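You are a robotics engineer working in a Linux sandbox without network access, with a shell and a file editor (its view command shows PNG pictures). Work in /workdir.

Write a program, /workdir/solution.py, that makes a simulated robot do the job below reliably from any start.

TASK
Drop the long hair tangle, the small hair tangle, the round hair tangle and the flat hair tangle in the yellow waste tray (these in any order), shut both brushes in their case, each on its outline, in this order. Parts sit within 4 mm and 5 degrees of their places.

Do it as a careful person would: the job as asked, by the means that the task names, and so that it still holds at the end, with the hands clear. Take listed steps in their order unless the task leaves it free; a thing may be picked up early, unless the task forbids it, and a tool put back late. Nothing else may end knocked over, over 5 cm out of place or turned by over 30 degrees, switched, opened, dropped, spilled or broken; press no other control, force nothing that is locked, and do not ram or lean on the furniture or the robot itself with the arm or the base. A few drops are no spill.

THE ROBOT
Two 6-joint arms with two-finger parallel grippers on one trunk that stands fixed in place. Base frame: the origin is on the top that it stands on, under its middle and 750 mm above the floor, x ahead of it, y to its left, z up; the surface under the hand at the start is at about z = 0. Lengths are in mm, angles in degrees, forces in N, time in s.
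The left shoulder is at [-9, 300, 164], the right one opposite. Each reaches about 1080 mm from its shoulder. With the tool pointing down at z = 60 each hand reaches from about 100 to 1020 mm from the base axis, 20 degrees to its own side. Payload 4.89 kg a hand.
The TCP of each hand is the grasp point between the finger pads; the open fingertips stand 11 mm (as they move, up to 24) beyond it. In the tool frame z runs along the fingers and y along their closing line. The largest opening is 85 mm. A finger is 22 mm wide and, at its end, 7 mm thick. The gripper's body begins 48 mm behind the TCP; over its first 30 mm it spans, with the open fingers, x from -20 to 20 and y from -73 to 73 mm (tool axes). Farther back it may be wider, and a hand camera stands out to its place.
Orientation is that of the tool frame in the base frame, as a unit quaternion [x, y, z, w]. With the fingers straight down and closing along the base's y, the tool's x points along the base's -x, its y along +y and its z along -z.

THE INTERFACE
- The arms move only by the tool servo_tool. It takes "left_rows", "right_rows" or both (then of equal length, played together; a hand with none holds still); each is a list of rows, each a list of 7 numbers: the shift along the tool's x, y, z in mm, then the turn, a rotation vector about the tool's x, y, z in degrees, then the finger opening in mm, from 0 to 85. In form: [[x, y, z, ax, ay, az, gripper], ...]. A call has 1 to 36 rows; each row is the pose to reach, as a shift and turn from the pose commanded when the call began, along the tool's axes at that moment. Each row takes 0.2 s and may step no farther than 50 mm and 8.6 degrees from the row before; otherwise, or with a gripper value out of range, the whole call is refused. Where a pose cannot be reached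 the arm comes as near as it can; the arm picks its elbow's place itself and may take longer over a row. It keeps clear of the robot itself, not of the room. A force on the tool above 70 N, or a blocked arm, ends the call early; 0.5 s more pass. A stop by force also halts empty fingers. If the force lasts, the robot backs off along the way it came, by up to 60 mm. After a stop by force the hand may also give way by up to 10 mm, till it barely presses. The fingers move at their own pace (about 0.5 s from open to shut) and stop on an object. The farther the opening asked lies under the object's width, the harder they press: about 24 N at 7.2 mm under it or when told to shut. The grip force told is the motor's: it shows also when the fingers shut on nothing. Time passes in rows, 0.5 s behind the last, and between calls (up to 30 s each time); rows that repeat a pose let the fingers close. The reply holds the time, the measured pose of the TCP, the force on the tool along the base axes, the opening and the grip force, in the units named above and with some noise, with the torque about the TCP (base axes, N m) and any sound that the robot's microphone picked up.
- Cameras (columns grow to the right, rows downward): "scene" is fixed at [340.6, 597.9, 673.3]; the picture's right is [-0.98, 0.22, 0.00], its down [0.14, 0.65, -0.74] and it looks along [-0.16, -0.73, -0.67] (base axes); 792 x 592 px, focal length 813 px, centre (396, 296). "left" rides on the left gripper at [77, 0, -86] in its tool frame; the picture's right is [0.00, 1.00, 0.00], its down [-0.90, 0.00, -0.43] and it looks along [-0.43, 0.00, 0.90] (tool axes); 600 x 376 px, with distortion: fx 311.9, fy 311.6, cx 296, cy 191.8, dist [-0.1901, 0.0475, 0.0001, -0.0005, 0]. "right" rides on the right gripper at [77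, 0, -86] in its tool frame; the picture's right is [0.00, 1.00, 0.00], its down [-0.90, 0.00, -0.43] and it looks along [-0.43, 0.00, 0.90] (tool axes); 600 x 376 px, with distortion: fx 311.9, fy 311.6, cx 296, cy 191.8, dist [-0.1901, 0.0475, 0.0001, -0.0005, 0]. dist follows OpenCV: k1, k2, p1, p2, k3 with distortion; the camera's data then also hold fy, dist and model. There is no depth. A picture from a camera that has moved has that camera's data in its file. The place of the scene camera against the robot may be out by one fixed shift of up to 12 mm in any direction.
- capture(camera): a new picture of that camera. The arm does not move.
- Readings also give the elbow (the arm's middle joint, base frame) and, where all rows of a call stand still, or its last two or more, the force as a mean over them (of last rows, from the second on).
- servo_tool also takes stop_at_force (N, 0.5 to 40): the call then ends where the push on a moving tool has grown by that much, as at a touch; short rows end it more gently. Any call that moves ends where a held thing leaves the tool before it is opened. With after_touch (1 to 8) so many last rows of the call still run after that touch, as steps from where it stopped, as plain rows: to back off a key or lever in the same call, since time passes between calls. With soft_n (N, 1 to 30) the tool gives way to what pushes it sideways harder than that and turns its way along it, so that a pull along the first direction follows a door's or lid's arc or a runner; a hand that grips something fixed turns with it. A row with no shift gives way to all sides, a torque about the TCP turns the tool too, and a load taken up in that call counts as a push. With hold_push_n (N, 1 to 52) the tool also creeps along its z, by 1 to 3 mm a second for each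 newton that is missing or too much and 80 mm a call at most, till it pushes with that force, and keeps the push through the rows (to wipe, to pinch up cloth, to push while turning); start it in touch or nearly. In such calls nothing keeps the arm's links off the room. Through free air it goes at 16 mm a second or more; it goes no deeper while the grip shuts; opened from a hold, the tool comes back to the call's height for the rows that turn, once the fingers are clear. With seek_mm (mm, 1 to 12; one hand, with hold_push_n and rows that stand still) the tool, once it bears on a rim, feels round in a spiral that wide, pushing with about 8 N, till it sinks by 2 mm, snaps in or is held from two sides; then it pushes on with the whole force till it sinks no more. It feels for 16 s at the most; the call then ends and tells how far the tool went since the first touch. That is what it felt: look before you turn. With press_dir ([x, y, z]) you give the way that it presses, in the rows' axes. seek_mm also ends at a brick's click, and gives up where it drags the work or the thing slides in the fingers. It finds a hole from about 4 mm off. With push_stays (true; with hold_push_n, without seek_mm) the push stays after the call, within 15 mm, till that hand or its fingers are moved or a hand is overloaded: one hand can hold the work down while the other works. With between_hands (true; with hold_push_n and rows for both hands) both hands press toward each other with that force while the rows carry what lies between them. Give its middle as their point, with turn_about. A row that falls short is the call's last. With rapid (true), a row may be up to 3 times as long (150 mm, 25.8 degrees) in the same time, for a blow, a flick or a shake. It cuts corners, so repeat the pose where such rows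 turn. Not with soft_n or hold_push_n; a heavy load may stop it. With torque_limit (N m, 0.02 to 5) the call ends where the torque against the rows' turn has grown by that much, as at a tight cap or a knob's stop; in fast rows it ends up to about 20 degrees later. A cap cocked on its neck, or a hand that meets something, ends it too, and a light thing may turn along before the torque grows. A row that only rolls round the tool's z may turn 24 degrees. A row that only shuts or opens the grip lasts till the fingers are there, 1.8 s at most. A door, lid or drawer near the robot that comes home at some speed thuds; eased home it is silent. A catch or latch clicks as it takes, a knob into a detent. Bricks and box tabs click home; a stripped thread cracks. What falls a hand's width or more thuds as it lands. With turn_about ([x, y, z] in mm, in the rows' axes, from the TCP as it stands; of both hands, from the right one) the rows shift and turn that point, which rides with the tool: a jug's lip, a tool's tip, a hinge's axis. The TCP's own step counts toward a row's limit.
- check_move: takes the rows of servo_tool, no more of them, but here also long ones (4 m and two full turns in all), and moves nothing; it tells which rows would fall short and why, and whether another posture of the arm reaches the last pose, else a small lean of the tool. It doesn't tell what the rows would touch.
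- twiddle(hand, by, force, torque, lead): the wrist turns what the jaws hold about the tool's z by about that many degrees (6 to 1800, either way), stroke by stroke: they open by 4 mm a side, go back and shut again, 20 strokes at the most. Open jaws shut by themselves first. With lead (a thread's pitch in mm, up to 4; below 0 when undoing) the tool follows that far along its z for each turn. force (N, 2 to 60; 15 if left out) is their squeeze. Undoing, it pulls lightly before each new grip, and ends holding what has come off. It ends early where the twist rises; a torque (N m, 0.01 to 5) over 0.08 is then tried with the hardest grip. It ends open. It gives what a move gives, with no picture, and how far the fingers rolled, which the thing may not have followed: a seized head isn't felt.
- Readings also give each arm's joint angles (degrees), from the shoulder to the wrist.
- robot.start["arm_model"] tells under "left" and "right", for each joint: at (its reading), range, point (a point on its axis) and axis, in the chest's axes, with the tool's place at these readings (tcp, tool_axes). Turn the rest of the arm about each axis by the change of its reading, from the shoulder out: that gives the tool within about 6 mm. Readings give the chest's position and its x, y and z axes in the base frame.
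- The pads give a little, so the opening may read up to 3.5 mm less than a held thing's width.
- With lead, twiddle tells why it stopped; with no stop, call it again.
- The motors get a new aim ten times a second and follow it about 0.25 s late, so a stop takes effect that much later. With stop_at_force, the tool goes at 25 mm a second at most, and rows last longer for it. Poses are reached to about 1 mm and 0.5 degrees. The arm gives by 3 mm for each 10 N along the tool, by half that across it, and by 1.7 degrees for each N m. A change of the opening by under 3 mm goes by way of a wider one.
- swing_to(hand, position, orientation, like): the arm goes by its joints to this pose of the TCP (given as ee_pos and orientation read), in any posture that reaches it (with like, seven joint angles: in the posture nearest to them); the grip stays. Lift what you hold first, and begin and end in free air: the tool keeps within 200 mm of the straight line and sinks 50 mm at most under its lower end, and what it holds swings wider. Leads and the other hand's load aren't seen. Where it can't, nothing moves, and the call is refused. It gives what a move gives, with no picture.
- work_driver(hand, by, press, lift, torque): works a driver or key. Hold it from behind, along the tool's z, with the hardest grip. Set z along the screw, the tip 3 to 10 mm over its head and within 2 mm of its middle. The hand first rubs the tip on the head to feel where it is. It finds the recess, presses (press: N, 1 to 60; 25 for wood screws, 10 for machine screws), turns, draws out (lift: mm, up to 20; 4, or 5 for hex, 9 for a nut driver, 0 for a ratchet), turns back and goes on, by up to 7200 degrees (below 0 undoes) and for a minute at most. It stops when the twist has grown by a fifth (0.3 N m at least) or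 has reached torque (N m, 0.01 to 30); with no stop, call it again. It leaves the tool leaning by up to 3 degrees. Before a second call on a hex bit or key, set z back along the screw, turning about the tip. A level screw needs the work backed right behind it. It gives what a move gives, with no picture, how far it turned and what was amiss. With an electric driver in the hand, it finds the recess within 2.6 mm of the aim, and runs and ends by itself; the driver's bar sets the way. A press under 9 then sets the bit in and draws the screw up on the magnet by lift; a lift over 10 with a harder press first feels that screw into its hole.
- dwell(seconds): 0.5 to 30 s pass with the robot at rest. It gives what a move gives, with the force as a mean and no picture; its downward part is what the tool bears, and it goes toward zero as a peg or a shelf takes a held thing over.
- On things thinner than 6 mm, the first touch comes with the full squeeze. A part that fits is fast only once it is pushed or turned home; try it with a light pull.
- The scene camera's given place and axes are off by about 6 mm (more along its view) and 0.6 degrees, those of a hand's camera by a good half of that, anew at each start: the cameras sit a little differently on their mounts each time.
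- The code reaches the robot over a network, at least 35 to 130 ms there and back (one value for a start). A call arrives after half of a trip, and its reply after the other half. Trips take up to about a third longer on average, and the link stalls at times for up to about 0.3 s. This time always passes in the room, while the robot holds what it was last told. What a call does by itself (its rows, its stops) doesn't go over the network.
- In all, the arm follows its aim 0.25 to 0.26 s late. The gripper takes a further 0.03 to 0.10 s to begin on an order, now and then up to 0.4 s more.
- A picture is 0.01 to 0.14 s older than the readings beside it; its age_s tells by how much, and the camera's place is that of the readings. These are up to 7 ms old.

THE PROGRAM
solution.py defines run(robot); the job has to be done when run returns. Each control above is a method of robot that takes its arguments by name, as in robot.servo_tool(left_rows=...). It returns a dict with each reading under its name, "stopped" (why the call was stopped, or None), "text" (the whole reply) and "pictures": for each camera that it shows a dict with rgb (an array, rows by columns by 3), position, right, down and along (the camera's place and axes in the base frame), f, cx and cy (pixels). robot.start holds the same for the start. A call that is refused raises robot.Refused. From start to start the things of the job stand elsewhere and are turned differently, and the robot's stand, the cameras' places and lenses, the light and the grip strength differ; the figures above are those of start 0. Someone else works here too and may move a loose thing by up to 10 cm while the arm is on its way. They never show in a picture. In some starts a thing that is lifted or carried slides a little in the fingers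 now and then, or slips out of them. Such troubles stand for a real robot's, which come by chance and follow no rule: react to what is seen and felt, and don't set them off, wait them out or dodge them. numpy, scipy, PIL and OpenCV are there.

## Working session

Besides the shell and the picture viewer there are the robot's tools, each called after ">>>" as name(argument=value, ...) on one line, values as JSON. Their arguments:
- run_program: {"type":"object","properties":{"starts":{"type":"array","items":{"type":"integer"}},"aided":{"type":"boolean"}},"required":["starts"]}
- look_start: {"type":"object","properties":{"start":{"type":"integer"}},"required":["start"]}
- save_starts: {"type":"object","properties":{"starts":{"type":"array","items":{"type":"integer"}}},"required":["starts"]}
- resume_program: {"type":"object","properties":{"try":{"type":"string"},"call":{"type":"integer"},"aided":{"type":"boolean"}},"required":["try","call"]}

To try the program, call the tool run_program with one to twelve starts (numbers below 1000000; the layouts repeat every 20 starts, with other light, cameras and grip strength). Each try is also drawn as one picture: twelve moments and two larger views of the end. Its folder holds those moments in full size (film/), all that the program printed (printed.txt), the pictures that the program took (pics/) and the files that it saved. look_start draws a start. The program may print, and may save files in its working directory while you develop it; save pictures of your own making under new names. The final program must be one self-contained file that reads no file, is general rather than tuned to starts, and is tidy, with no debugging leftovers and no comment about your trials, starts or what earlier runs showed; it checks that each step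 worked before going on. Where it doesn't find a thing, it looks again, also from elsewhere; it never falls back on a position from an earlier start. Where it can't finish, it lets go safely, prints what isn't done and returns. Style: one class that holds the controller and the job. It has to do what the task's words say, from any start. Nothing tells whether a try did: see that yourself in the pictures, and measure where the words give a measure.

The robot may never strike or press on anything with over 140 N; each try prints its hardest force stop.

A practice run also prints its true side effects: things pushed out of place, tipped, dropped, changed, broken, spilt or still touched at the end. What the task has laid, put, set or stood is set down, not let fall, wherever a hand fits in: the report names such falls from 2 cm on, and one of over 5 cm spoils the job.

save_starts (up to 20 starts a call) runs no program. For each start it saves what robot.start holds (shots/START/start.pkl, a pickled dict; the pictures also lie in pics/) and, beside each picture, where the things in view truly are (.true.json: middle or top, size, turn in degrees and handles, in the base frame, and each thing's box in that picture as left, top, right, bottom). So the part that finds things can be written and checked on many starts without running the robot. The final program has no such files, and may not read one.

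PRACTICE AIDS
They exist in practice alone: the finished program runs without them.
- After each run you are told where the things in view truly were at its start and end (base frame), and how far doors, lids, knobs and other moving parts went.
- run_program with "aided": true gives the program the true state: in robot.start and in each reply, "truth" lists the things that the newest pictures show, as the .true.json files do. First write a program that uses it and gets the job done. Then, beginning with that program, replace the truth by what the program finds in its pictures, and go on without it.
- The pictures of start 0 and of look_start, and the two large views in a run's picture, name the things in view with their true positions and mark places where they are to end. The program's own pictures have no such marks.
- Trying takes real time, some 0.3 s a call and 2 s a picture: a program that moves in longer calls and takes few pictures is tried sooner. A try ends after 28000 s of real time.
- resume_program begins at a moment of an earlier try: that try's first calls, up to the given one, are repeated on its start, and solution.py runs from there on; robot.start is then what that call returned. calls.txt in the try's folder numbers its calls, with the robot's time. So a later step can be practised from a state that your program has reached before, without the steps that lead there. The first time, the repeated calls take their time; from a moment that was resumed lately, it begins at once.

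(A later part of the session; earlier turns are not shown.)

```bash
cd /workdir && ls && wc -l src/*.py && cat g2.log | tail -30 && ls runs | tail -5 && cat runs/043_start61017/printed.txt | tail -40
```

```text
chk.py
chk2.py
col.py
crop.py
dbg.py
dry.py
dry2.py
ds.py
ed.py
exp.py
fails.py
feas.py
final_a.py
force.py
g1.log
g2.log
gen.py
geo.py
gshow.py
gstate.pkl
hard.py
hard1.pkl
hard2.log
inj.sh
inj_lib.py
inj_now.py
jumps.py
lg.sh
lib0.py
log.txt
low.sh
meta.pkl
mkaid.sh
mkdev.sh
mkexp.sh
mkfinal.sh
mkforce.sh
mkres.py
mont.py
off.py
pics
res_now.py
runs
shots
solution.py
solution_aided.py
src
src_aided
src_v2
src_v3
src_v4
start0
t.py
t1.py
t10.py
t11.py
t12.py
t13.py
t14.py
t15.py
t16.py
t17.py
t18.py
t19.py
t2.py
t20.py
t21.py
t3.py
t4.py
t5.py
t6.py
t7.py
t8.py
t9.py
tfp.py
thead.py
thead2.py
tneg.py
tr.py
trays.py
troute.py
v
vb.py
   60 src/00_head.py
  149 src/10_kin.py
  178 src/20_move.py
  159 src/30_view.py
  217 src/40_see.py
  118 src/50_look.py
  599 src/60_job.py
    4 src/90_tail.py
   46 src/dev_tail.py
 1530 total
269 pink cpu 45 route 0 set lay lay sto sto | ok 
271 pink cpu 24 route 0 sto sto drag-case | ok 
272 tray cpu 44 route 0 lay sto sto drag-case | ok 
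274 mint cpu 21 route 0 sto sto | ok 
275 pink cpu 29 route 0 sli sto sto | ok 
273 pink cpu 94 route 0 sli lay set sli lay sto sto | ok 
276 pink cpu 20 route 0 sto sto | ok 
278 pink cpu 27 route 0 lay sto sto | ok 
279 case cpu 21 route 0 sli sto sto | ok 
277 tray cpu 75 route 0 set | found no better place for the pink brush. 
280 tray cpu 20 route 0 sto sto | ok 
282 tray cpu 22 route 0 sto sto drag-case | ok 
281 mint cpu 49 route 0 lay sli lay sto sto | ok 
283 case cpu 24 route 0 sto sto | ok 
284 case cpu 20 route 0 sto sto | ok 
285 pink cpu 31 route 0 lay sto sto | ok 
287 pink cpu 22 route 0 sto sto | ok 
288 tray cpu 46 route 0 lay sto sto drag-case | ok 
286 mint cpu 106 route 0 sli lay sli lay sto sto | ok 
289 pink cpu 21 route 0 sto sto | ok 
290 tray cpu 60 route 0 sli lay sto sto | ok 
291 pink cpu 60 route 0 lay sli sto sto | ok 
292 case cpu 19 route 0 sto sto | ok 
293 case cpu 19 route 0 sto sto | ok 
294 case cpu 18 route 0 sto sto | ok 
295 case cpu 22 route 0 lay sto sto | ok 
296 pink cpu 33 route 0 lay sto sto drag-case | ok 
297 tray cpu 45 route 0 sli lay lay sto sto | ok 
298 mint cpu 21 route 0 lay sto sto | ok 
299 mint cpu 27 route 0 lay sli sto sto | ok 
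042_start70011
042_start70012
043_start61004
043_start61007
043_start61017
FORCED {'corner': np.int64(-1), 'far': np.int64(85), 'lean': np.int64(25)}
FORCED no place for mint
Setback: the lid is not where it was.
Setback: found no better place for the case.
Setback: could not find: case.
Setback: could not find: case.
Setback: could not find: case.
Giving up: too many setbacks.
Not done: the case is not shut.
seats [array([ 0.8,  0.9, -0.1]), array([ 1.6, -0.9, -0.2])]
```

```bash
cd /workdir && cat src/00_head.py src/60_job.py src/90_tail.py
```

```text
"""Pluck the hair tangles off two brushes into the waste tray, then shut the brushes in their case."""
import contextlib
import itertools

import cv2
import numpy as np
from scipy import ndimage
from scipy.optimize import least_squares
from scipy.spatial.transform import Rotation

HANDS = ("left", "right")
UP = np.array([0.0, 0.0, 1.0])

# The arm (mm): side offset of the wrist, upper arm, forearm, wrist link, wrist centre to TCP.
OFFSET, UPPER, FORE, WRIST, TOOL = 134.0, 425.0, 392.0, 100.0, 242.0
# Balls (x, y, z, radius) around the robot's mast: its foot, the plate on that, and the leaning pole.
MAST = np.array([(0, 0, 15, 50), (0, 0, 60, 40)] + [(x, 0, 92, 30) for x in (-95, -55, -15, 25)]
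                + [(x, y, 92, 11) for x in (42, 57) for y in (-19, -6, 6, 19)]
                + [(-10 - 0.207 * h, 0, 94 + h, 22) for h in range(20, 900, 30)], float)
# Where the parts of an arm begin in its list of balls, the two balls round its camera, and how many there are without a load.
UPPER_ARM, FOREARM, WRIST_LINK, GRIPPER, FINGERS, CAMERA, BALLS = 6, 18, 27, 37, 51, [39, 40], 57
# From the counter's front edge to the wall, and the height that an empty hand travels above (mm).
COUNTER_DEPTH, CRUISE = 400.0, 65.0

# A brush (mm, along it from its middle, head ahead): where it is gripped, and its heights.
BRUSHES = ("mint", "pink")
OTHER = dict(zip(HANDS + BRUSHES, HANDS[::-1] + BRUSHES[::-1]))
NECK, HANDLE_TOP, BRISTLE_TOP = -13.0, 13.5, 28.7
GRIP_WIDTH = {NECK: 19.0, -82.0: 35.0, 62.0: 42.0}
HANDLE = np.array([(-111.5, 4), (-110, 8.5), (-106.5, 12.7), (-102, 15.3), (-95, 17), (-82, 17.7), (-70, 16.9), (-55, 14.9), (-30.5, 10.6)])
HEAD = np.array([(0, 9.4), (8, 12), (16, 15.7), (22, 17.3), (90, 17.5)])
BAND, HOLE = (-30.5, 0.0), -96.7
OUTLINE = np.array([(-112, 0.5), (-111, 3.6), (-108, 7.1), (-102, 10.9), (-94, 13.9), (-84, 16.1), (-75, 17.2), (-66, 17.5), (-57, 17.2),
                    (-48, 16.1), (-38, 13.9), (-30, 10.9), (-25, 8.6), (10.5, 8.6), (11.3, 13), (13.4, 16.1), (16.5, 18.2), (20.5, 19),
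                    (102, 19), (106, 18.2), (109.1, 16.1), (111.2, 13), (112, 9)])
# A tangle trails strands that stay caught in the bristles until it has been drawn this far.
TANGLES, DRAW = 4, 150.0

# The case (mm, from its middle toward the latch side): outlines, hinge, and the tab on the lid.
OUTLINE_SIDE = {"mint": -35.0, "pink": 35.0}
CASE_FLOOR, HINGE, HINGE_Z, LID_TOP = 4.0, -81.0, 24.0, 43.3
TAB_REACH, TAB_RISE, TAB_WIDTH = 167.5, 4.0, 44.0
LID_OPEN, LID_UPRIGHT, LID_AJAR = 176.0, 82.0, 6.0
# How high a brush lies that has dropped across the case's wall.
ASTRIDE = 17.0

# Tints (log red/green, log blue/green, log brightness against the counter): their middle and their spread.
TINTS = {"mint": ((-0.075, -0.01, -0.3), (0.04, 0.07, 0.9)), "pink": ((0.17, -0.04, -0.3), (0.08, 0.08, 0.9)),
         "mint outline": ((-0.25, -0.06, -0.3), (0.11, 0.12, 0.9)), "pink outline": ((0.36, 0.03, -0.3), (0.13, 0.1, 0.9)),
         "navy": ((-0.1, 0.2, -1.2), (0.1, 0.12, 1.2)), "yellow": ((0.22, -0.75, -0.6), (0.2, 0.35, 1.3)),
         "dark": ((0.1, -0.1, -1.4), (0.6, 0.6, 1.0))}


class Trouble(Exception):
    """A step that did not work out."""


class BrushJob:
    """Controller for the two arms, and the job that they do."""

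    # ------------------------------------------------------------------ carrying a brush

    def brush_frame(self, pose):
        """Origin and axes of a brush at a pose."""
        R = Rotation.from_euler("ZY", (pose[2], -pose[4]), degrees=True).as_matrix()
        return self.place(pose, NECK, 0, pose[3] + 7) - R @ (NECK, 0, 7), R

    def grip_pose(self, pose, flip, lean, along):
        """Tool pose with the fingertips on both sides of a brush at a pose."""
        (origin, axes), R = self.brush_frame(pose), self.attitude(flip, lean, 0)
        tips = np.array([along, 0, 1.8 + 11 * abs(np.sin(np.radians(lean)))])
        return origin + axes @ (tips - self.tip(GRIP_WIDTH[along]) * R[:, 2]), axes @ R

    def choose_grip(self, colour, goal, hands=HANDS, alongs=(NECK,)):
        """Hand, camera side, lean and place with which a brush can be both gripped and laid at goal, or None."""
        best = (-np.inf, None)
        for hand, flip, lean, along in itertools.product(hands, (0, 180), (0, 12, -12, 25, -25), alongs):
            rooms = []
            for pose in (self.things[colour], goal):
                p, R = self.grip_pose(pose, flip, lean, along)
                touch = (colour, "counter", "case") if pose[3] > 2 else (colour, "counter")
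                rooms.append(self.room(hand, p + np.linspace(0, 90, 3)[:, None] * UP, R, opening=GRIP_WIDTH[along] + 16,
                                       touch=touch, other=self.parked(hand)).min())
            score = min(*rooms, 22) - 0.2 * abs(lean) - 12 * (flip > 0) - (hand == "left") + self.rng.uniform(0, 5 * self.setbacks)
            if min(rooms) > 3 and score > best[0]:
                best = score, (hand, flip, lean, along)
        return best[1]

    def take_hold(self, colour, hand, *grip):
        """Shut a hand on a brush where it lies."""
        width, (p, R) = GRIP_WIDTH[grip[-1]], self.grip_pose(self.things[colour], *grip)
        self.travel(hand, p + 90 * UP, R, 70)
        view = self.snap(hand)
        pose, count, share = self.fit(colour, [view], self.things[colour], (3, 3, 2, 0, 0))
        if count > 100 and share > 0.6:
            self.things[colour] = pose
        self.confirm(colour, view)
        p, R = self.grip_pose(self.things[colour], *grip)
        self.move(hand, p + 36 * UP, R, opening=width + 16)
        if self.move(hand, p, step=5, stop_at_force=6) and self.aim[hand][0][2] > p[2] + 3:
            # Only a brush that lies across the case's wall is gripped from the top of that wall.
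            if self.things[colour][3] < CASE_FLOOR + 3:
                raise Trouble(f"the fingers met something above the {colour} brush")
            self.rise(hand, 2)
        if not width - 6 < self.grip(hand, 0) < width + 10:
            self.grip(hand, max(width, self.width(hand)) + 16)
            raise Trouble(f"missed the {colour} brush")
        origin, axes = self.brush_frame(self.things[colour])
        self.carried, self.picked_at = colour, (p, R)
        self.load[hand] = np.array([[*(origin + axes @ (a, 0, z) - p) @ R, r]
                                    for a, z, r in ((-95, 12, 16), (-55, 12, 16), (35, 18, 21), (65, 18, 21), (93, 18, 21))])

    def let_go(self, hand):
        """Open the fingers off a brush that lies on something, and lift the hand."""
        self.grip(hand, self.width(hand) + 12)
        self.carried, self.load[hand] = None, None
        self.rise(hand, 70)

    def landing_pose(self, hand, view, goal, grip):
        """Tool pose that lays the carried brush at goal, allowing for how the view shows it to sit in the fingers."""
        (p, R), (now, axes) = self.grip_pose(goal, *grip), self.pose(hand)
        expected = goal + (*(now - p)[:2], Rotation.from_matrix(axes @ R.T).as_rotvec(degrees=True)[2], (now - p)[2], 0)
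        pose, count, share = self.fit(self.carried, [view], expected, (3, 1, 0.7, 0, 0), (4, 3, 2.5))
        if grip[0] or count < 50 or share < 0.55 or np.abs(pose - expected).max() > 4:
            return p, R
        (origin, frame), (target, target_frame) = self.brush_frame(pose), self.brush_frame(goal)
        return target + target_frame @ frame.T @ (now - origin), target_frame @ frame.T @ axes

    def carry(self, colour, goal, choice):
        """Take a brush to a goal in the case or on the counter, and set it down there."""
        hand, *grip = choice
        self.take_hold(colour, *choice)
        self.things[colour] = goal
        self.rise(hand, 48, step=8)
        p, R = self.grip_pose(goal, *grip)
        self.check_hold(hand)
        self.travel(hand, p + 46 * UP, R, step=28)
        if goal[3]:
            view = self.snap(hand)
            self.confirm("case", view)
            p, R = self.landing_pose(hand, view, goal, grip)
        self.move(hand, p + 32 * UP, R, step=6)
        self.move(hand, p - 4 * UP, step=3, stop_at_force=3)
        self.check_hold(hand)
        if goal[3] and self.pose(hand)[0][2] > p[2] + 9:
            raise Trouble(f"the {colour} brush does not go down into its place")
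        self.let_go(hand)

    def lay_in(self, colour, outline):
        """Carry a brush to an outline, as the camera of the carrying hand finds it. Returns whether a hand had room for that."""
        choice = self.choose_grip(colour, self.outline_pose(outline))
        if not choice:
            return False
        self.inspect("case", choice[0])
        choice = self.choose_grip(colour, self.outline_pose(outline), choice[:1])
        if choice:
            self.carry(colour, self.outline_pose(outline), choice)
        return True

    def check_hold(self, hand):
        if self.width(hand) < 10:
            raise Trouble(f"the {self.carried} brush slipped from the fingers")

    # ------------------------------------------------------------------ making room

    def space_around(self, colour, spot):
        """Distances of a brush at spot from each other thing, and the least one of fingers at its neck."""
        along = np.linspace(-100, 100, 21)
        brush, fingers = self.place(spot, along), self.place(spot, [NECK - 9, NECK + 9] * 2, [-25, -25, 25, 25])
        others = [box for name, box in self.obstacles() if name not in (colour, "counter")]
        gaps = np.array([self.box_gap(brush, box) for box in others] + [self.wall - brush[:, 0]])
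        half_width = np.interp(along, [-70, -20, 0, 20], [18, 10, 10, 24])
        return (gaps - half_width).min(1), min(self.box_gap(fingers, box).min() for box in others)

    def hemmed_in(self, colour):
        brush, fingers = self.space_around(colour, self.things[colour])
        return self.things[colour][3] < 2 and (brush.min() < -1 or fingers < 8)

    def slide(self, colour, goal):
        """Grip a brush and slide it along the counter to a goal. Returns whether a hand had room for that."""
        choice = self.choose_grip(colour, goal, alongs=tuple(GRIP_WIDTH))
        if choice:
            self.take_hold(colour, *choice)
            self.move(choice[0], self.grip_pose(goal, *choice[1:])[0], step=5, stop_at_force=8)
            self.things[colour] = goal
            self.let_go(choice[0])
        return bool(choice)

    def drag(self, name, goal):
        """Draw a brush or the case to a goal, with two fingertips pressed on it. Returns whether a hand had room for that."""
        *point, turn = (0, -24, LID_TOP if self.shut else CASE_FLOOR, 0) if name == "case" else (-48, 0, HANDLE_TOP, 90)
        start, end = (self.place(spot, *point) + self.tip(40) * UP for spot in (self.things[name], goal))
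        for hand, R in itertools.product(HANDS[::-1], self.attitude(goal[2] + turn + np.array([0, 180]))):
            how = dict(opening=40, touch=(name, "counter"), other=self.parked(hand))
            if min(self.room(hand, start, R, **how), self.supposing(name, goal, lambda: self.room(hand, end, R, **how))) > 0:
                self.travel(hand, start + 70 * UP, R, 40)
                self.confirm(name, self.snap(hand))
                self.move(hand, start + 2 * UP, step=10, stop_at_force=6)
                self.play(hand, [self.aim[hand]] * 6 + self.line((start, R), (end, R), 5), hold_push_n=5)
                self.things[name] = goal
                self.rise(hand, 70)
                return True
        return False

    def supposing(self, name, pose, plan):
        """What a plan comes to if a thing stood at another pose."""
        here, self.things[name] = self.things[name], pose
        outcome = plan()
        self.things[name] = here
        return outcome

    def liftable(self, colour):
        """Whether a hand can take a brush by its neck where it lies."""
        return not self.hemmed_in(colour) and self.choose_grip(colour, self.things[colour]) is not None

    def slide_clear(self, colour):
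        """Slide a brush out from under the lid, or away from what keeps the hands from its neck. Returns whether it could."""
        here = self.things[colour]
        now, nearest, options = self.space_around(colour, here)[0], min(here[0] - 20, self.wall - 330), []
        for way, far in itertools.product(range(0, 360, 20), (30, 55, 80)):
            steps = [here + k * far * np.append(self.heading(way), (0, 0)) for k in (0.25, 0.5, 0.75, 1)]
            spaces = [self.space_around(colour, spot) for spot in steps]
            if all((brush >= np.minimum(now - 2, 5)).all() for brush, _ in spaces) and steps[-1][0] > nearest:
                options.append((min(spaces[-1][0].min(), spaces[-1][1], 25) - 0.05 * far, steps[-1]))
        goals = [goal for _, goal in sorted(options, key=lambda option: -option[0])]
        goals = ([goal for goal in goals if self.supposing(colour, goal, lambda: self.liftable(colour))] or goals)[:12]
        return any(shift(colour, goal) for shift in (self.slide, self.drag) for goal in goals)

    def free_spots(self, colour):
        """Poses on the counter where a brush would lie clear of everything, the nearest first."""
        here, spots = self.things[colour], []
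        for x, y, yaw in itertools.product(np.arange(self.wall - 330, self.wall - 90, 25), np.arange(-650, self.busy, 25),
                                           (0, 25, -25, -50, -80, 50)):
            if x + 100 * np.cos(np.radians(yaw)) < self.wall - 90 and self.space_around(colour, (x, y, yaw))[0].min() > 26:
                spots.append((np.hypot(x - here[0], y - here[1]) + abs(self.wrap(yaw - here[2])), (x, y, yaw, 0, 0)))
        return [np.array(spot, float) for _, spot in sorted(spots)]

    def lay_elsewhere(self, colour, suits):
        """Lay a brush on the nearest free place that suits the next step. Returns whether there was one."""
        for spot in self.free_spots(colour):
            choice = self.choose_grip(colour, spot)
            if choice and self.supposing(colour, spot, suits):
                self.carry(colour, spot, choice)
                return True
        return False

    def set_aside(self, colour):
        """Get a brush out of the other one's way: it waits in the case, on the other's outline. Returns whether it could be moved."""
        if colour in self.seats or self.things[colour][3] > 2:
            return False
        self.inspect(colour)
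        return self.lay_in(colour, OTHER[colour]) if self.liftable(colour) else self.slide_clear(colour)

    def relocate(self, colour, suits):
        """Make one move toward getting a brush to a place that suits the next step."""
        moved = self.lay_elsewhere(colour, suits) if self.liftable(colour) else self.slide_clear(colour)
        if not moved and not self.set_aside(OTHER[colour]):
            raise Trouble(f"found no better place for the {colour} brush")

    def shift_case(self, suits):
        """Draw the case over free counter to the nearest place that suits the next step."""
< truncated lines 262-376 >
...[110]]) * UP, R, opening=26, touch=("tray", "counter")).min()
            effort = np.abs(self.joints("right", p, R)[0] - self.angles("right")).max()
            options.append((min(room, 12) - 0.2 * lean - effort, room, p, R))
        _, room, p, R = max(options, key=lambda option: option[0])
        if room < 0:
            raise Trouble("the right hand cannot reach into the tray")
        return p, R

    def view_of_tray(self):
        """A view in which the tray has been found: from where the right hand is, or else from a better place."""
        view = self.snap("right")
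        return view if self.locate("tray", view) else self.inspect("tray")

    def discard(self):
        """Let go of the pinched tangle in the tray, and see whether it lies there."""
        for _ in range(4):
            p, R = self.drop_pose()
            self.travel("right", p + 110 * UP, R, step=28)
            self.view_of_tray()
            p, R = self.drop_pose()
            if np.linalg.norm(self.aim["right"][0] - p - 110 * UP) < 15:
                break
        self.travel("right", p + 60 * UP, R, step=28)
        if self.move("right", p, step=8, stop_at_force=8) and self.aim["right"][0][2] > p[2] + 8:
            raise Trouble("the fingers met something above the tray")
        self.grip("right", 26)
        self.pinching = False
        # A tangle springs back and may cling to the fingers, so they open wider once they are above the rim.
        self.rise("right", 35)
        self.grip("right", 60)
        self.rise("right", 75, step=20)
        if self.hair_in_tray(self.view_of_tray()) > 45 or self.hair_in_tray(self.inspect("tray")) > 45:
            self.binned += 1

    def clean(self, colour):
        """Take the tangles off a brush to the tray, one by one."""
        for _ in range(10):
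            if self.pinching:
                self.discard()
            hair = self.hair_to_pluck(colour)
            if not hair:
                return
            if not self.hemmed_in(colour) and all(self.plan_pluck(colour, along) for along in hair):
                self.pluck(colour, hair[-1])
            else:
                self.relocate(colour, lambda: all(self.plan_pluck(colour, along, 15) for along in hair))
        raise Trouble(f"there is still hair on the {colour} brush")

    def loose_tangle(self):
        """Search the counter for a dropped tangle, and make sure of it from straight above. Returns where it is, or None."""
        def around(near, height, reach):
            points = near + np.array(list(itertools.product((-reach, 0, reach), (-reach, 0, reach), (0,))))
            view = self.look("right", points, height, (0, 90, -90, 180))
            return filter(self.worth_pinching, self.loose_hair(view, near, reach))

        for y, depth in itertools.product(np.arange(self.things["tray"][1], 60, 190), (300, 130)):
            for point in around(np.array([self.wall - depth, y, 0]), 300, 135):
                for tangle in around(point, 180, 25):
                    return tangle
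        return None

    def pick_up_tangle(self, point):
        """Pinch a tangle that lies loose at a point, the fingers turned to where they have room."""
        under = [name for name, box in self.obstacles() if self.box_gap(point, box) < 0] + ["counter"]
        point = np.array([*point[:2], 0.5 + HANDLE_TOP * any(colour in under for colour in BRUSHES)])
        poses = [self.pinch_pose(point + aside * self.heading(yaw), yaw) + (aside,) for yaw in range(0, 360, 20) for aside in (0, 6, -6)]
        p, R, _ = max(poses, key=lambda pose: min(self.room("right", *pose[:2], opening=50, touch=under), 12) - 0.5 * abs(pose[2])
                      + self.rng.uniform(0, 2))
        self.travel("right", p + 75 * UP, R, 50)
        self.pinch(p, R, 75)

    def gather(self):
        """Pick up tangles that have dropped on their way to the tray; a brush that one lies against is laid elsewhere."""
        def apart(colour):
            return min(self.box_gap(point, box) for name, box in self.obstacles() if name == colour)

        for _ in range(10):
            if self.pinching:
                self.discard()
            point = self.loose_tangle() if self.binned < TANGLES else None
            if point is None:
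                return
            colour = min(BRUSHES, key=apart)
            if apart(colour) < 14 and self.hair_to_pluck(colour):
                self.clean(colour)
            elif not -6 < apart(colour) < 14:
                self.pick_up_tangle(point)
            else:
                self.relocate(colour, lambda: apart(colour) > 45)

    def clear_hair(self):
        """Bring all tangles to the tray. One that drops may land on a brush, so those are looked at again after a search."""
        for _ in range(3):
            before = self.binned
            for colour in BRUSHES:
                self.attempt(self.clean, colour)
            with contextlib.suppress(Trouble):
                self.attempt(self.gather)
            if self.binned >= TANGLES or self.binned == before:
                return

    # ------------------------------------------------------------------ stowing

    def stow(self, colour):
        """Lay a brush on its outline, and again if it is not well on it."""
        if colour in self.seats:
            del self.seats[colour]
            self.things[colour] = self.outline_pose(colour)
        for _ in range(7):
            if self.lying_on(colour) == OTHER[colour]:
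                self.stow(OTHER[colour])
            view = self.inspect(colour)
            if self.lying_on(colour):
                self.locate("case", view)
                along, across, yaw, z, tilt = self.relative(self.things[colour], self.outline_pose(colour))
                if np.hypot(along, across) < 2.6 and abs(yaw) < 3 and z < CASE_FLOOR + 3 and abs(tilt) < 3:
                    self.seats[colour] = self.relative(self.things.pop(colour), self.things["case"])
                    return
            if self.hemmed_in(colour) or not self.lay_in(colour, colour):
                self.relocate(colour, lambda: self.choose_grip(colour, self.outline_pose(colour)))
        raise Trouble(f"the {colour} brush does not lie on its outline")

    # ------------------------------------------------------------------ the lid

    def tab_pose(self, angle, lean, flip, corner):
        """Tool pose that has the lid's tab in one corner of the fingertips, so that they clear the lid's wall.

        The fingers lean to point toward the latch side; corner is 1 for the one on the latch side, else -1.
        """
        case, a = self.things["case"], np.radians(angle)
        tab = self.place(case, HINGE + TAB_REACH * np.cos(a) - TAB_RISE * np.sin(a), 0,
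                         HINGE_Z + TAB_REACH * np.sin(a) + TAB_RISE * np.cos(a))
        R = self.attitude(case[2] + 180, lean, case[2])
        p = tab - (self.tip(TAB_WIDTH) - 4.2) * R[..., 2] - corner * 7.0 * R[..., 0]
        return p, R * ([-1, -1, 1] if flip else [1, 1, 1])

    def plan_swing(self, hand, flip, corner, angles):
        """Cost and leans of the swing through these lid angles that leaves room and lets the tab turn least in the fingers."""
        leans = np.arange(-56.0, 38, 2)
        p, R = self.tab_pose(*np.meshgrid(angles, leans, indexing="ij"), flip, corner)
        how = dict(opening=56, touch=("case", "counter"), other=self.parked(hand))
        room = np.array([self.room(hand, *poses, **how) for poses in zip(p, R)])
        for k in (0, -1):
            room[k] = np.minimum(room[k], self.room(hand, p[k] - 50 * R[k, ..., 2], R[k], **how))
        slant, (least, most) = 90 + leans - angles[:, None], {1: (-120, -10), -1: (14, 84)}[corner]
        cost = np.where((room > 4) & (slant >= least) & (slant <= most), 0.2 * np.maximum(16 - room, 0), np.inf)
        cost += 0.02 * np.maximum(np.abs(leans) - 36, 0)
        q, turn = self.joints(hand, p, R)[0], leans[:, None] - leans
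        total, came_from = cost[0] + 0.5 * np.abs(q[0] - self.angles(hand)).max(1), []
        for k in range(1, len(angles)):
            smooth = (np.abs(turn) <= 4) & (np.abs(q[k][:, None] - q[k - 1]).max(-1) < 0.25)
            options = total + np.where(smooth, 0.05 * (turn - angles[k] + angles[k - 1]) ** 2, np.inf)
            came_from.append(options.argmin(1))
            total = options.min(1) + cost[k]
        path = [total.argmin()]
        for choice in came_from[::-1]:
            path.append(choice[path[-1]])
        return total.min() + self.rng.uniform(0, 3 * self.setbacks), ndimage.uniform_filter1d(leans[path[::-1]], 3, mode="nearest")

    def choose_swing(self, corner, ends):
        """Lid angles, leans, hand and camera side of a swing to the first of these ends that a hand can follow, or None."""
        for end in ends:
            angles = np.linspace(self.lid, end, 32)
            plans = [(*self.plan_swing(*way, corner, angles), *way) for way in itertools.product(HANDS, (False, True))]
            cost, *plan = min(plans, key=lambda plan: plan[0])
            if np.isfinite(cost):
                return angles, *plan
        return None

    def swing_lid(self, corner, ends):
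        """Pinch the lid's tab lightly and lead it to the first of these angles that a hand can follow."""
        choice = self.choose_swing(corner, ends)
        if not choice:
            return self.shift_case(lambda: self.choose_swing(corner, ends))
        angles, leans, hand, flip = choice
        self.park(OTHER[hand])
        p, R = self.tab_pose(self.lid, leans[0], flip, corner)
        self.travel(hand, p - 50 * R[:, 2], R, 58)
        self.confirm("lid", self.snap(hand))
        self.move(hand, p - 14 * R[:, 2], R)
        self.move(hand, p, step=4, stop_at_force=5)
        caught = self.grip(hand, TAB_WIDTH - 3) > TAB_WIDTH - 1.8
        if caught:
            self.clicked = False
            self.play(hand, zip(*self.tab_pose(angles, leans, flip, corner)))
            self.things["case"][4] = LID_UPRIGHT if corner > 0 else 0
        self.grip(hand, 56)
        self.move(hand, self.aim[hand][0] - 50 * self.aim[hand][1][:, 2])
        if not caught:
            raise Trouble("missed the tab of the lid")

    def press_lid(self):
        """Press the lowered lid into its latch with a fingertip. Returns whether it went all the way down."""
        options, point = [], self.place(self.things["case"], 55, 0, LID_TOP)
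        for hand, yaw, lean, toward in itertools.product(HANDS, range(0, 360, 45), (0, 20), range(0, 360, 90)):
            R = self.attitude(yaw, lean, toward)
            p = point + (11 * abs(R[2, 0]) + 7 * abs(R[2, 1])) * UP - self.tip(0) * R[:, 2]
            room = self.room(hand, p + np.array([[0], [60]]) * UP, R, opening=0, touch=("case",), other=self.parked(hand)).min()
            options.append((min(room, 15) - 0.2 * lean, hand, p, R))
        _, hand, p, R = max(options, key=lambda option: option[0])
        self.travel(hand, p + 60 * UP, R, 0)
        self.move(hand, p + 20 * UP)
        self.move(hand, p - 9 * UP, step=2, stop_at_force=20)
        down = self.pose(hand)[0][2] < p[2] + 1.5
        self.rise(hand, 60)
        return down

    def shut_lid(self):
        """Stand the lid up, lead it down from the other side, and make sure of the latch."""
        for _ in range(6):
            self.inspect("case")
            if self.lid > LID_UPRIGHT + 12:
                self.swing_lid(1, [LID_UPRIGHT])
            elif self.lid > LID_AJAR:
                self.swing_lid(-1, [end for end in (0, 12, 25, 40) if end < self.lid])
            elif self.clicked or self.press_lid() or self.clicked:
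                return
        raise Trouble("the lid does not latch")

    # ------------------------------------------------------------------ the job

    def back_off(self):
        """Put a carried brush back where it was taken from, and lift both hands off the work."""
        for hand in HANDS:
            if self.load[hand] is not None:
                if self.width(hand) > 10:
                    p, R = self.picked_at
                    if self.aim[hand][0][2] < p[2] + 44:
                        self.rise(hand, p[2] + 48 - self.aim[hand][0][2], step=8)
                    self.travel(hand, p + 48 * UP, R, step=28)
                    self.move(hand, p - 6 * UP, step=4, stop_at_force=3)
                self.let_go(hand)
        for hand in HANDS[::-1]:
            if self.aim[hand][0][2] < 110:
                self.rise(hand, 50)

    def put_back_hair(self):
        """Let go of a tangle that could not be taken to the tray, just above where it was pinched."""
        if self.pinching:
            p, R = self.picked_at
            self.travel("right", p + 25 * UP, R, step=28)
            self.grip("right", 60)
            self.pinching = False
            self.rise("right", 60)

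    def attempt(self, step, *arguments, tries=5):
        """Do a step; after a setback, back off, find all things anew and begin it again."""
        for self.setbacks in range(tries):
            try:
                if self.setbacks:
                    self.back_off()
                    self.survey()
                return step(*arguments)
            except Trouble as trouble:
                print(f"Setback: {trouble}.")
        raise Trouble("too many setbacks")

    def undone(self):
        """The parts of the job that are not known to be done."""
        parts = [f"{TANGLES - self.binned} of the tangles were not seen to land in the tray"] * (self.binned < TANGLES)
        parts += [f"the {colour} brush is not on its outline" for colour in BRUSHES if colour not in self.seats]
        return parts + ["the case is not shut"] * (not self.shut) + ["the case is not back in its place"] * bool(self.case_shift.any())

    def run(self):
        """The whole job: look, clear the hair, stow the brushes, shut the lid, and report."""
        try:
            self.attempt(self.survey, tries=2)
            for hand in HANDS:
                self.attempt(self.calibrate, hand)
            self.clear_hair()
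            # The first brush is looked at once more, as it may have been nudged while the second was laid.
            for colour in BRUSHES + BRUSHES[:1]:
                self.attempt(self.stow, colour)
            self.attempt(self.shut_lid)
            self.shut = True
            self.attempt(self.put_back_case, tries=3)
        except Exception as error:  # Whatever went wrong, the hands still let go and clear off.
            print(f"Giving up: {error}.")
        for step in (self.back_off, self.put_back_hair, lambda: self.park("left"), lambda: self.park("right")):
            try:
                step()
            except Trouble as trouble:
                print(f"Could not clear the hands: {trouble}.")
        print("Not done: " + "; ".join(self.undone()) + "." if self.undone() else "The job is done.")


def run(robot):
    BrushJob(robot).run()
```

```bash
cd /workdir && sed -n 195,330p src/60_job.py
```

```text
        """Make one move toward getting a brush to a place that suits the next step."""
        moved = self.lay_elsewhere(colour, suits) if self.liftable(colour) else self.slide_clear(colour)
        if not moved and not self.set_aside(OTHER[colour]):
            raise Trouble(f"found no better place for the {colour} brush")

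    def shift_case(self, suits):
        """Draw the case over free counter to the nearest place that suits the next step."""
        def space(spot):
            points = self.place(spot, *np.meshgrid(np.linspace(-243 if self.lid > 120 else -100, 80, 9), np.linspace(-118, 118, 7)))
            return min((self.wall - points[..., 0]).min(), np.linalg.norm(points, axis=-1).min() - MAST[0, 3],
                       *(self.box_gap(points, box).min() for name, box in self.obstacles() if name not in ("case", "counter")))

        here = self.things["case"]
        for far, way in itertools.product((25, 50, 90, 130), (0, 45, -45, 90, -90, 135, -135, 180)):
            shift = far * np.append(self.heading(here[2] + way), (0, 0))
            free = min(space(here + shift / 2), space(here + shift)) >= min(space(here), 10)
            if free and self.supposing("case", here + shift, suits) and self.drag("case", here + shift):
                self.case_shift += shift
                return
        raise Trouble("found no better place for the case")

    def put_back_case(self):
        """Draw the shut case back to where it stood before it was shifted."""
        if np.linalg.norm(self.case_shift) > 30:
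            self.inspect("case")
            if not self.drag("case", self.things["case"] - self.case_shift):
                raise Trouble("no hand can draw the case back")
        self.case_shift[:] = 0

    # ------------------------------------------------------------------ the hair

    def pinch_pose(self, point, yaw):
        """Tool pose with the shut fingertips at a point."""
        return point + self.tip(0) * UP, self.attitude(yaw)

    def hold_pose(self, spot, along, lean, toward):
        """Tool pose in which the lower edge of the shut fingertips bears on the handle of a brush at spot."""
        R = self.attitude(toward + 180, lean, toward)
        return self.place(spot, along, 0, HANDLE_TOP) - self.tip(0) * R[..., 2] + 11 * R[..., 0], R

    def plan_pluck(self, colour, along, need=10.0):
        """How the left hand holds a brush down and how the right one is turned to pinch at along, or None."""
        spot, touch = self.things[colour], (colour, "counter")
        holds = np.array(list(itertools.product((-80, -64, -48), (18, 30, 42), range(-180, 180, 15))), float)
        p, R = self.hold_pose(spot, *holds.T)
        room = np.minimum(self.room("left", p, R, opening=0, touch=touch, other=False),
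                          self.room("left", p + 60 * UP, R, opening=0, other=False))
        fits = room > need
        if spot[3] > 2 or not fits.any():
            return None
        holds, room = holds[fits], room[fits]
        left = [self.body("left", self.joints("left", p[fits] + rise * UP, R[fits])[0], 0) for rise in (0, 60)]
        awkward = 0.12 * holds[:, 1] + 6 * np.abs(np.cos(np.radians(holds[:, 2] - spot[2]))) + 0.08 * np.abs(holds[:, 0] + 64)
        awkward += self.rng.uniform(0, 6 * self.setbacks, len(holds))
        best = (-np.inf, None)
        for turn in (0, 180, 18, -18, 162, -162):
            p, R = self.pinch_pose(self.place(spot, along, 0, BRISTLE_TOP), spot[2] + turn)
            p = p + np.linspace(0, DRAW, 3)[:, None] * UP
            own = self.room("right", p, R, opening=50, touch=touch, other=False).min()
            right, radii = self.body("right", self.joints("right", p, R)[0], 50)
            apart = np.min([self.gap(*left[0], balls, radii) for balls in right]
                           + [self.gap(*left[1], balls, radii) for balls in right[1:]], axis=0)
            score = np.minimum(np.minimum(apart, own), 32) + np.minimum(room, 16) - awkward - 4 * (turn % 180 != 0)
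            score[np.minimum(apart, own) < need] = -np.inf
            if score.max() > best[0]:
                best = score.max(), (holds[score.argmax()], turn)
        return best[1]

    def hold_down(self, colour, hold):
        """Press the handle of a brush onto the counter with the left hand, while the right camera watches the brush."""
        p, R = self.hold_pose(self.things[colour], *hold)
        self.travel("left", p + 60 * UP, R, 0, keep_off=8)
        self.confirm(colour, self.snap("right"))
        self.move("left", p + 5 * UP, R, step=12)
        self.play("left", [(p + 5 * UP, R)] * 8, hold_push_n=12, press_dir=[float(v) for v in -UP @ R], push_stays=True)
        if abs(self.pose("left")[0][2] - p[2]) > 4:
            raise Trouble(f"the left hand did not come to rest on the handle of the {colour} brush")

    def pinch(self, p, R, draw):
        """Pinch hair with the right hand at a pose, or on what it meets above that, and draw it up."""
        if self.move("right", p + 14 * UP, R, opening=50, stop_at_force=8) or self.move("right", p, step=5, stop_at_force=8):
            self.rise("right", 3)
        self.pinched_at.append(p)
        if self.grip("right", 0) > 5:
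            self.grip("right", 50)
            raise Trouble("the fingers shut on something thicker than hair")
        self.pinching, self.picked_at = True, (p, R)
        self.rise("right", 40, step=4)
        self.rise("right", p[2] + draw - self.aim["right"][0][2], step=8)

    def worth_pinching(self, point):
        """What still looks like hair after several pinches is left alone."""
        return sum(np.linalg.norm((point - spot)[:2]) < 12 for spot in self.pinched_at) < 4

    def hair_to_pluck(self, colour):
        """Look at a brush, and return where along it there are tangles to pluck."""
        alongs = self.hair_on(colour, self.inspect(colour))
        return [along for along in alongs if self.worth_pinching(self.place(self.things[colour], along))]

    def pluck(self, colour, along):
        """Pull one tangle off a brush."""
        (hold, turn), spot = self.plan_pluck(colour, along), self.things[colour]
        p, R = self.pinch_pose(self.place(spot, along, 0, BRISTLE_TOP - 0.5), spot[2] + turn)
        self.travel("right", p + 75 * UP, R, 50)
        self.hold_down(colour, hold)
        if np.linalg.norm(self.aim["right"][0] - p) > 85:
            self.travel("right", p + 75 * UP, R, 50, make_way=False)
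        self.pinch(p, R, DRAW)
        self.rise("left", 50)
        self.park("left")

    def drop_point(self):
        """The next bare point of the tray's floor."""
        return self.place(self.things["tray"], *[(22, 34), (-22, -34), (-22, 34), (22, -34)][self.binned % 4], 20)

    def drop_pose(self):
        """Tool pose with the fingertips low over that point."""
        options = []
        for turn, lean, toward in itertools.product((0, 180, 90, -90), (0, 15, 30), range(0, 360, 45)):
            R = self.attitude(self.things["tray"][2] + turn, lean, toward)
            p = self.drop_point() - self.tip(0) * R[:, 2]
            room = self.room("right", p + np.array([[0], [110]]) * UP, R, opening=26, touch=("tray", "counter")).min()
            effort = np.abs(self.joints("right", p, R)[0] - self.angles("right")).max()
            options.append((min(room, 12) - 0.2 * lean - effort, room, p, R))
        _, room, p, R = max(options, key=lambda option: option[0])
        if room < 0:
            raise Trouble("the right hand cannot reach into the tray")
        return p, R

    def view_of_tray(self):
        """A view in which the tray has been found: from where the right hand is, or else from a better place."""
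        view = self.snap("right")
        return view if self.locate("tray", view) else self.inspect("tray")

    def discard(self):
        """Let go of the pinched tangle in the tray, and see whether it lies there."""
```

```bash
cd /workdir && cat src/50_look.py; cat force.py; tail -60 runs/043_start61017/log.txt
```

```text
    # ------------------------------------------------------------------ looking

    def survey(self):
        """Find all things roughly, from high above; where one is missing, look again from other places."""
        views, missing = [], [name for name in ("case", "tray", *BRUSHES) if name not in self.seats]
        if self.lid < 70:
            missing.remove("case")
        for stations, yaws in (((("left", 60), ("right", -620), ("right", -300)), (0,)),
                               ((("left", 250), ("left", -120), ("right", -780), ("right", -460), ("right", -150)), (-50, 50))):
            for hand, y in stations:
                self.park(OTHER[hand], hand == "right")
                points = np.array([(x, y + dy, 0.0) for x in (120, 300, 480, 560) for dy in (-300, -100, 100, 300)])
                views.append(self.look(hand, points, 480, yaws))
            self.wall = self.counter_edge(views) + COUNTER_DEPTH
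            for name in list(missing):
                spots = self.search(name, views, (330, -280, 330, 720), 0.45)
                if spots:
                    missing.remove(name)
                    guess, known = self.guess(name, spots[0]), self.things.get(name)
                    if known is None or np.abs(guess - known)[:3].max() > 12:
                        self.things[name] = guess
            if not missing:
                break
        else:
            raise Trouble("could not find: " + ", ".join(missing))
        # The toiletries begin beyond the case and its open lid.
        self.busy = self.place(self.things["case"], [80, 80, -250, -250], [118, -118, 118, -118])[:, 1].max()

    def guess(self, name, spot):
        """Pose of a thing at a spot, with its yaw as near as may be to the one it had."""
        x, y, yaw = spot
        if name in self.things:
            turn = 180 if name == "tray" else 360
            yaw -= turn * np.round((yaw - self.things[name][2]) / turn)
        z = 0.0
        if name in BRUSHES and "case" in self.things:
            gaps = self.box_gap(self.place(spot, np.linspace(-85, 85, 11)), (*self.things["case"][:3], 79, 118, 100))
            z = CASE_FLOOR if gaps.max() < -18 else ASTRIDE * (gaps.min() < 0)
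        return np.array([x, y, yaw, z, self.lid * (name == "case")], float)

    def calibrate(self, hand):
        """Measure how a hand's camera sits on its mount, from the outlines in the case seen from three sides."""
        case = self.things["case"]
        points = self.place(case, *np.array(list(itertools.product((-50, 0, 50), (-100, 20, 60, 105)))).T, CASE_FLOOR)
        views = [self.look(hand, points, height, yaws, slant=slant) for yaws, height, slant in
                 (((-80, -60), 200, (0, 0.3)), ((0,), 260, (-0.3, 0)), ((80, 60), 200, (0.3, -0.3)))]
        pose, count, share = self.fit("outlines", views, case, (10, 10, 5, 0, 0), (16, 10, 6, 3, 2, 1.5, 1.5), calibrate=True)
        if count < 600 or share < 0.8:
            self.mount_error[hand] = np.zeros(6)
            raise Trouble(f"the outlines do not match the pictures of the {hand} camera")
        self.things["case"] = pose
        self.park(hand)

    def trials(self, name, view):
        """Poses at which a thing may be in a view, and their give: first where it was, then wherever its colours are."""
        known = self.things[name]
        yield known, (6, 6, 4, 0, 4 * (name == "case" and LID_AJAR < known[4] < LID_OPEN))
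        for spot in self.search(name, [view], (*known[:2], 300, 300), 0.15) + [known[:3]]:
            guess = self.guess(name, spot)
            for turn in (0, -7, 7):
                yield guess + (0, 0, turn, 0, 0), (8, 8, 5, 0, 0)
            if name in BRUSHES and self.space_around(name, guess)[0].min() < 0:
                yield np.append(guess[:3], (12, 0)), (8, 8, 5, 10, 8)
            elif name == "case" and len(self.seats) == len(BRUSHES):
                poses = [np.append(guess[:4], angle) for angle in np.arange(0, LID_OPEN + 1, 4)]
                yield max(poses, key=lambda pose: self.agreement("lid", [view], pose, 6)[1]), (8, 8, 5, 0, 5)

    def end_for_end(self, view, pose):
        """Whether a brush's pose has its head where the view shows the handle, which is the lighter end."""
        ends = self.place(pose, np.linspace((-85, 35), (-45, 95), 20)[..., None], np.linspace(-8, 8, 5), pose[3] + 14)
        handle, head = np.ma.masked_invalid(self.sample(view, ends)[..., 2]).mean((0, 2))
        return bool(handle < head)

    def locate(self, name, view):
        """Find a thing in a view, near where it was. Returns whether it was found."""
        best = (0.0, None)
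        for guess, give in self.trials(name, view):
            pose, count, share = self.fit(name, [view], guess, give, (12, 8, 4, 3, 2.5))
            if name in BRUSHES and (abs(pose[4]) > 20 or self.end_for_end(view, pose)):
                continue
            share *= min(count / 80, 1) * (0.85 if give[3] else 1)
            best = max(best, (share, pose), key=lambda fit: fit[0])
            if share > 0.78:
                break
        if best[0] > 0.5:
            self.things[name] = best[1]
        return best[0] > 0.5

    def inspect(self, name, hand="right"):
        """Look at a thing from close above it; once more if it has moved, and from elsewhere if it is not found."""
        shun = []
        for _ in range(4):
            spot = self.things[name]
            if name in BRUSHES:
                points, height = self.place(spot, np.linspace(-114, 122, 12), 0, spot[3] + np.linspace(10, 34, 12)), 205
            else:
                points = self.place(spot, *np.array(list(itertools.product((-65, 0, 65), (-100, -50, 0, 50, 100)))).T, 15)
                height = 330 if name == "case" and len(self.seats) == len(BRUSHES) else 240
            view = self.look(hand, points, height + 70 * len(shun), spot[2] + np.array([0, 90, 180, -90]), shun=shun)
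            if not self.locate(name, view):
                shun.append(self.aim[hand][0])
            elif np.abs(self.things[name] - spot)[:3].max() < 20:
                return view
            if len(shun) == 2:
                break
        raise Trouble(f"lost sight of the {name}")

    def confirm(self, name, view):
        """Stop a step if a view shows a thing (or the case's lid) away from its place.

        A place is not doubted twice, since a close look has found the thing there again in between.
        """
        pose = self.things["case" if name == "lid" else name]
        count, share = self.agreement(name, [view], pose, 4.5)
        if count >= 30 and share < 0.42 and all(np.abs(pose - doubted).max() > 3 for doubted in self.doubted):
            self.doubted.append(pose.copy())
            raise Trouble(f"the {name} is not where it was")



# ---- forced rare paths
_lay,_swing,_cg=BrushJob.lay_elsewhere,BrushJob.choose_swing,BrushJob.choose_grip
ST={}
def lay_elsewhere(self,c,suits):
    if not ST.get('lay'):
        ST['lay']=1; print('FORCED no place for',c); return False
    return _lay(self,c,suits)
def choose_swing(self,corner,ends):
    here=self.things['case']; ST.setdefault('case',here.copy())
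    if corner==ST['corner'] and np.linalg.norm((here-ST['case'])[:2])<ST['far']: return None
    return _swing(self,corner,ends)
BrushJob.lay_elsewhere,BrushJob.choose_swing=lay_elsewhere,choose_swing
_run=run
def run(robot):
    r=np.random.default_rng(int(np.asarray(robot.start['pictures']['scene']['rgb']).sum())); ST.clear()
    ST.update(corner=r.choice([1,1,-1]),far=r.choice([45,85]),lean=r.choice([-25,-25,25])); print('FORCED',ST); _run(robot)
561 drag case [ 313.57 -341.54 -110.05    0.     83.82]
561 drag case [ 310.63 -272.72 -110.05    0.     83.82]
561 drag case [ 476.78 -265.62 -110.05    0.     83.82]
561 drag case [ 350.6  -425.7  -110.05    0.     83.82]
561 drag case [ 450.01 -421.45 -110.05    0.     83.82]
561 drag case [ 277.31 -358.41 -110.05    0.     83.82]
561 drag case [ 273.06 -259.01 -110.05    0.     83.82]
561 drag case [ 340.34 -185.71 -110.05    0.     83.82]
561 drag case [ 439.75 -181.46 -110.05    0.     83.82]
   ! swing_lid found no better place for the case {'left': (85.1, [399.3, 300.7, 416.6]), 'right': (85.2, [408.1, -266.3, 234.1])}
>> Setback: found no better place for the case.
561 back_off
561 survey
    pic 55 left survey
    pic 56 right survey
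    pic 57 right survey
     search case -> []
     search tray -> [(np.float64(364.0), np.float64(-704.0), np.int64(-104)), (np.float64(368.0), np.float64(-700.0), np.int64(-168)), (np.float64(376.0), np.float64(-708.0), np.int64(-24))]
    pic 58 left survey
    pic 59 left survey
    pic 60 right survey
    pic 61 right survey
    pic 62 right survey
     search case -> []
   ! survey could not find: case {'left': (85.1, [401.2, 299.8, 419.1]), 'right': (85.2, [407.4, -244.5, 383.7])}
>> Setback: could not find: case.
629 back_off
629 survey
    pic 63 left survey
    pic 64 right survey
    pic 65 right survey
     search case -> []
     search tray -> [(np.float64(364.0), np.float64(-704.0), np.int64(-104)), (np.float64(368.0), np.float64(-700.0), np.int64(-168)), (np.float64(376.0), np.float64(-708.0), np.int64(-24))]
    pic 66 left survey
    pic 67 left survey
    pic 68 right survey
    pic 69 right survey
    pic 70 right survey
     search case -> []
   ! survey could not find: case {'left': (85.1, [398.9, 298.6, 420.1]), 'right': (85.2, [408.0, -242.3, 382.3])}
>> Setback: could not find: case.
673 back_off
673 survey
    pic 71 left survey
    pic 72 right survey
    pic 73 right survey
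     search case -> []
     search tray -> [(np.float64(364.0), np.float64(-704.0), np.int64(-104)), (np.float64(368.0), np.float64(-700.0), np.int64(-168)), (np.float64(376.0), np.float64(-708.0), np.int64(-24))]
    pic 74 left survey
    pic 75 left survey
    pic 76 right survey
    pic 77 right survey
    pic 78 right survey
     search case -> []
   ! survey could not find: case {'left': (85.1, [399.5, 299.4, 419.6]), 'right': (85.2, [406.2, -243.1, 382.3])}
>> Setback: could not find: case.
>> Giving up: too many setbacks.
717 back_off
>> Not done: the case is not shut.
{'case': array([ 395.18, -303.58, -110.05,    0.  ,   83.82]), 'tray': array([ 361.56, -701.52, -102.55,    0.  ,    0.  ])} {'pink': array([35.85,  0.91, 89.86,  4.  ,  0.  ]), 'mint': array([-33.41,  -0.95,  89.79,   4.  ,   0.  ])} {'left': array([-1.7 ,  0.97, -6.41, -0.3 , -0.26, -0.26]), 'right': array([-1.96, -5.53,  0.22,  0.06, -0.02,  0.08])}
```

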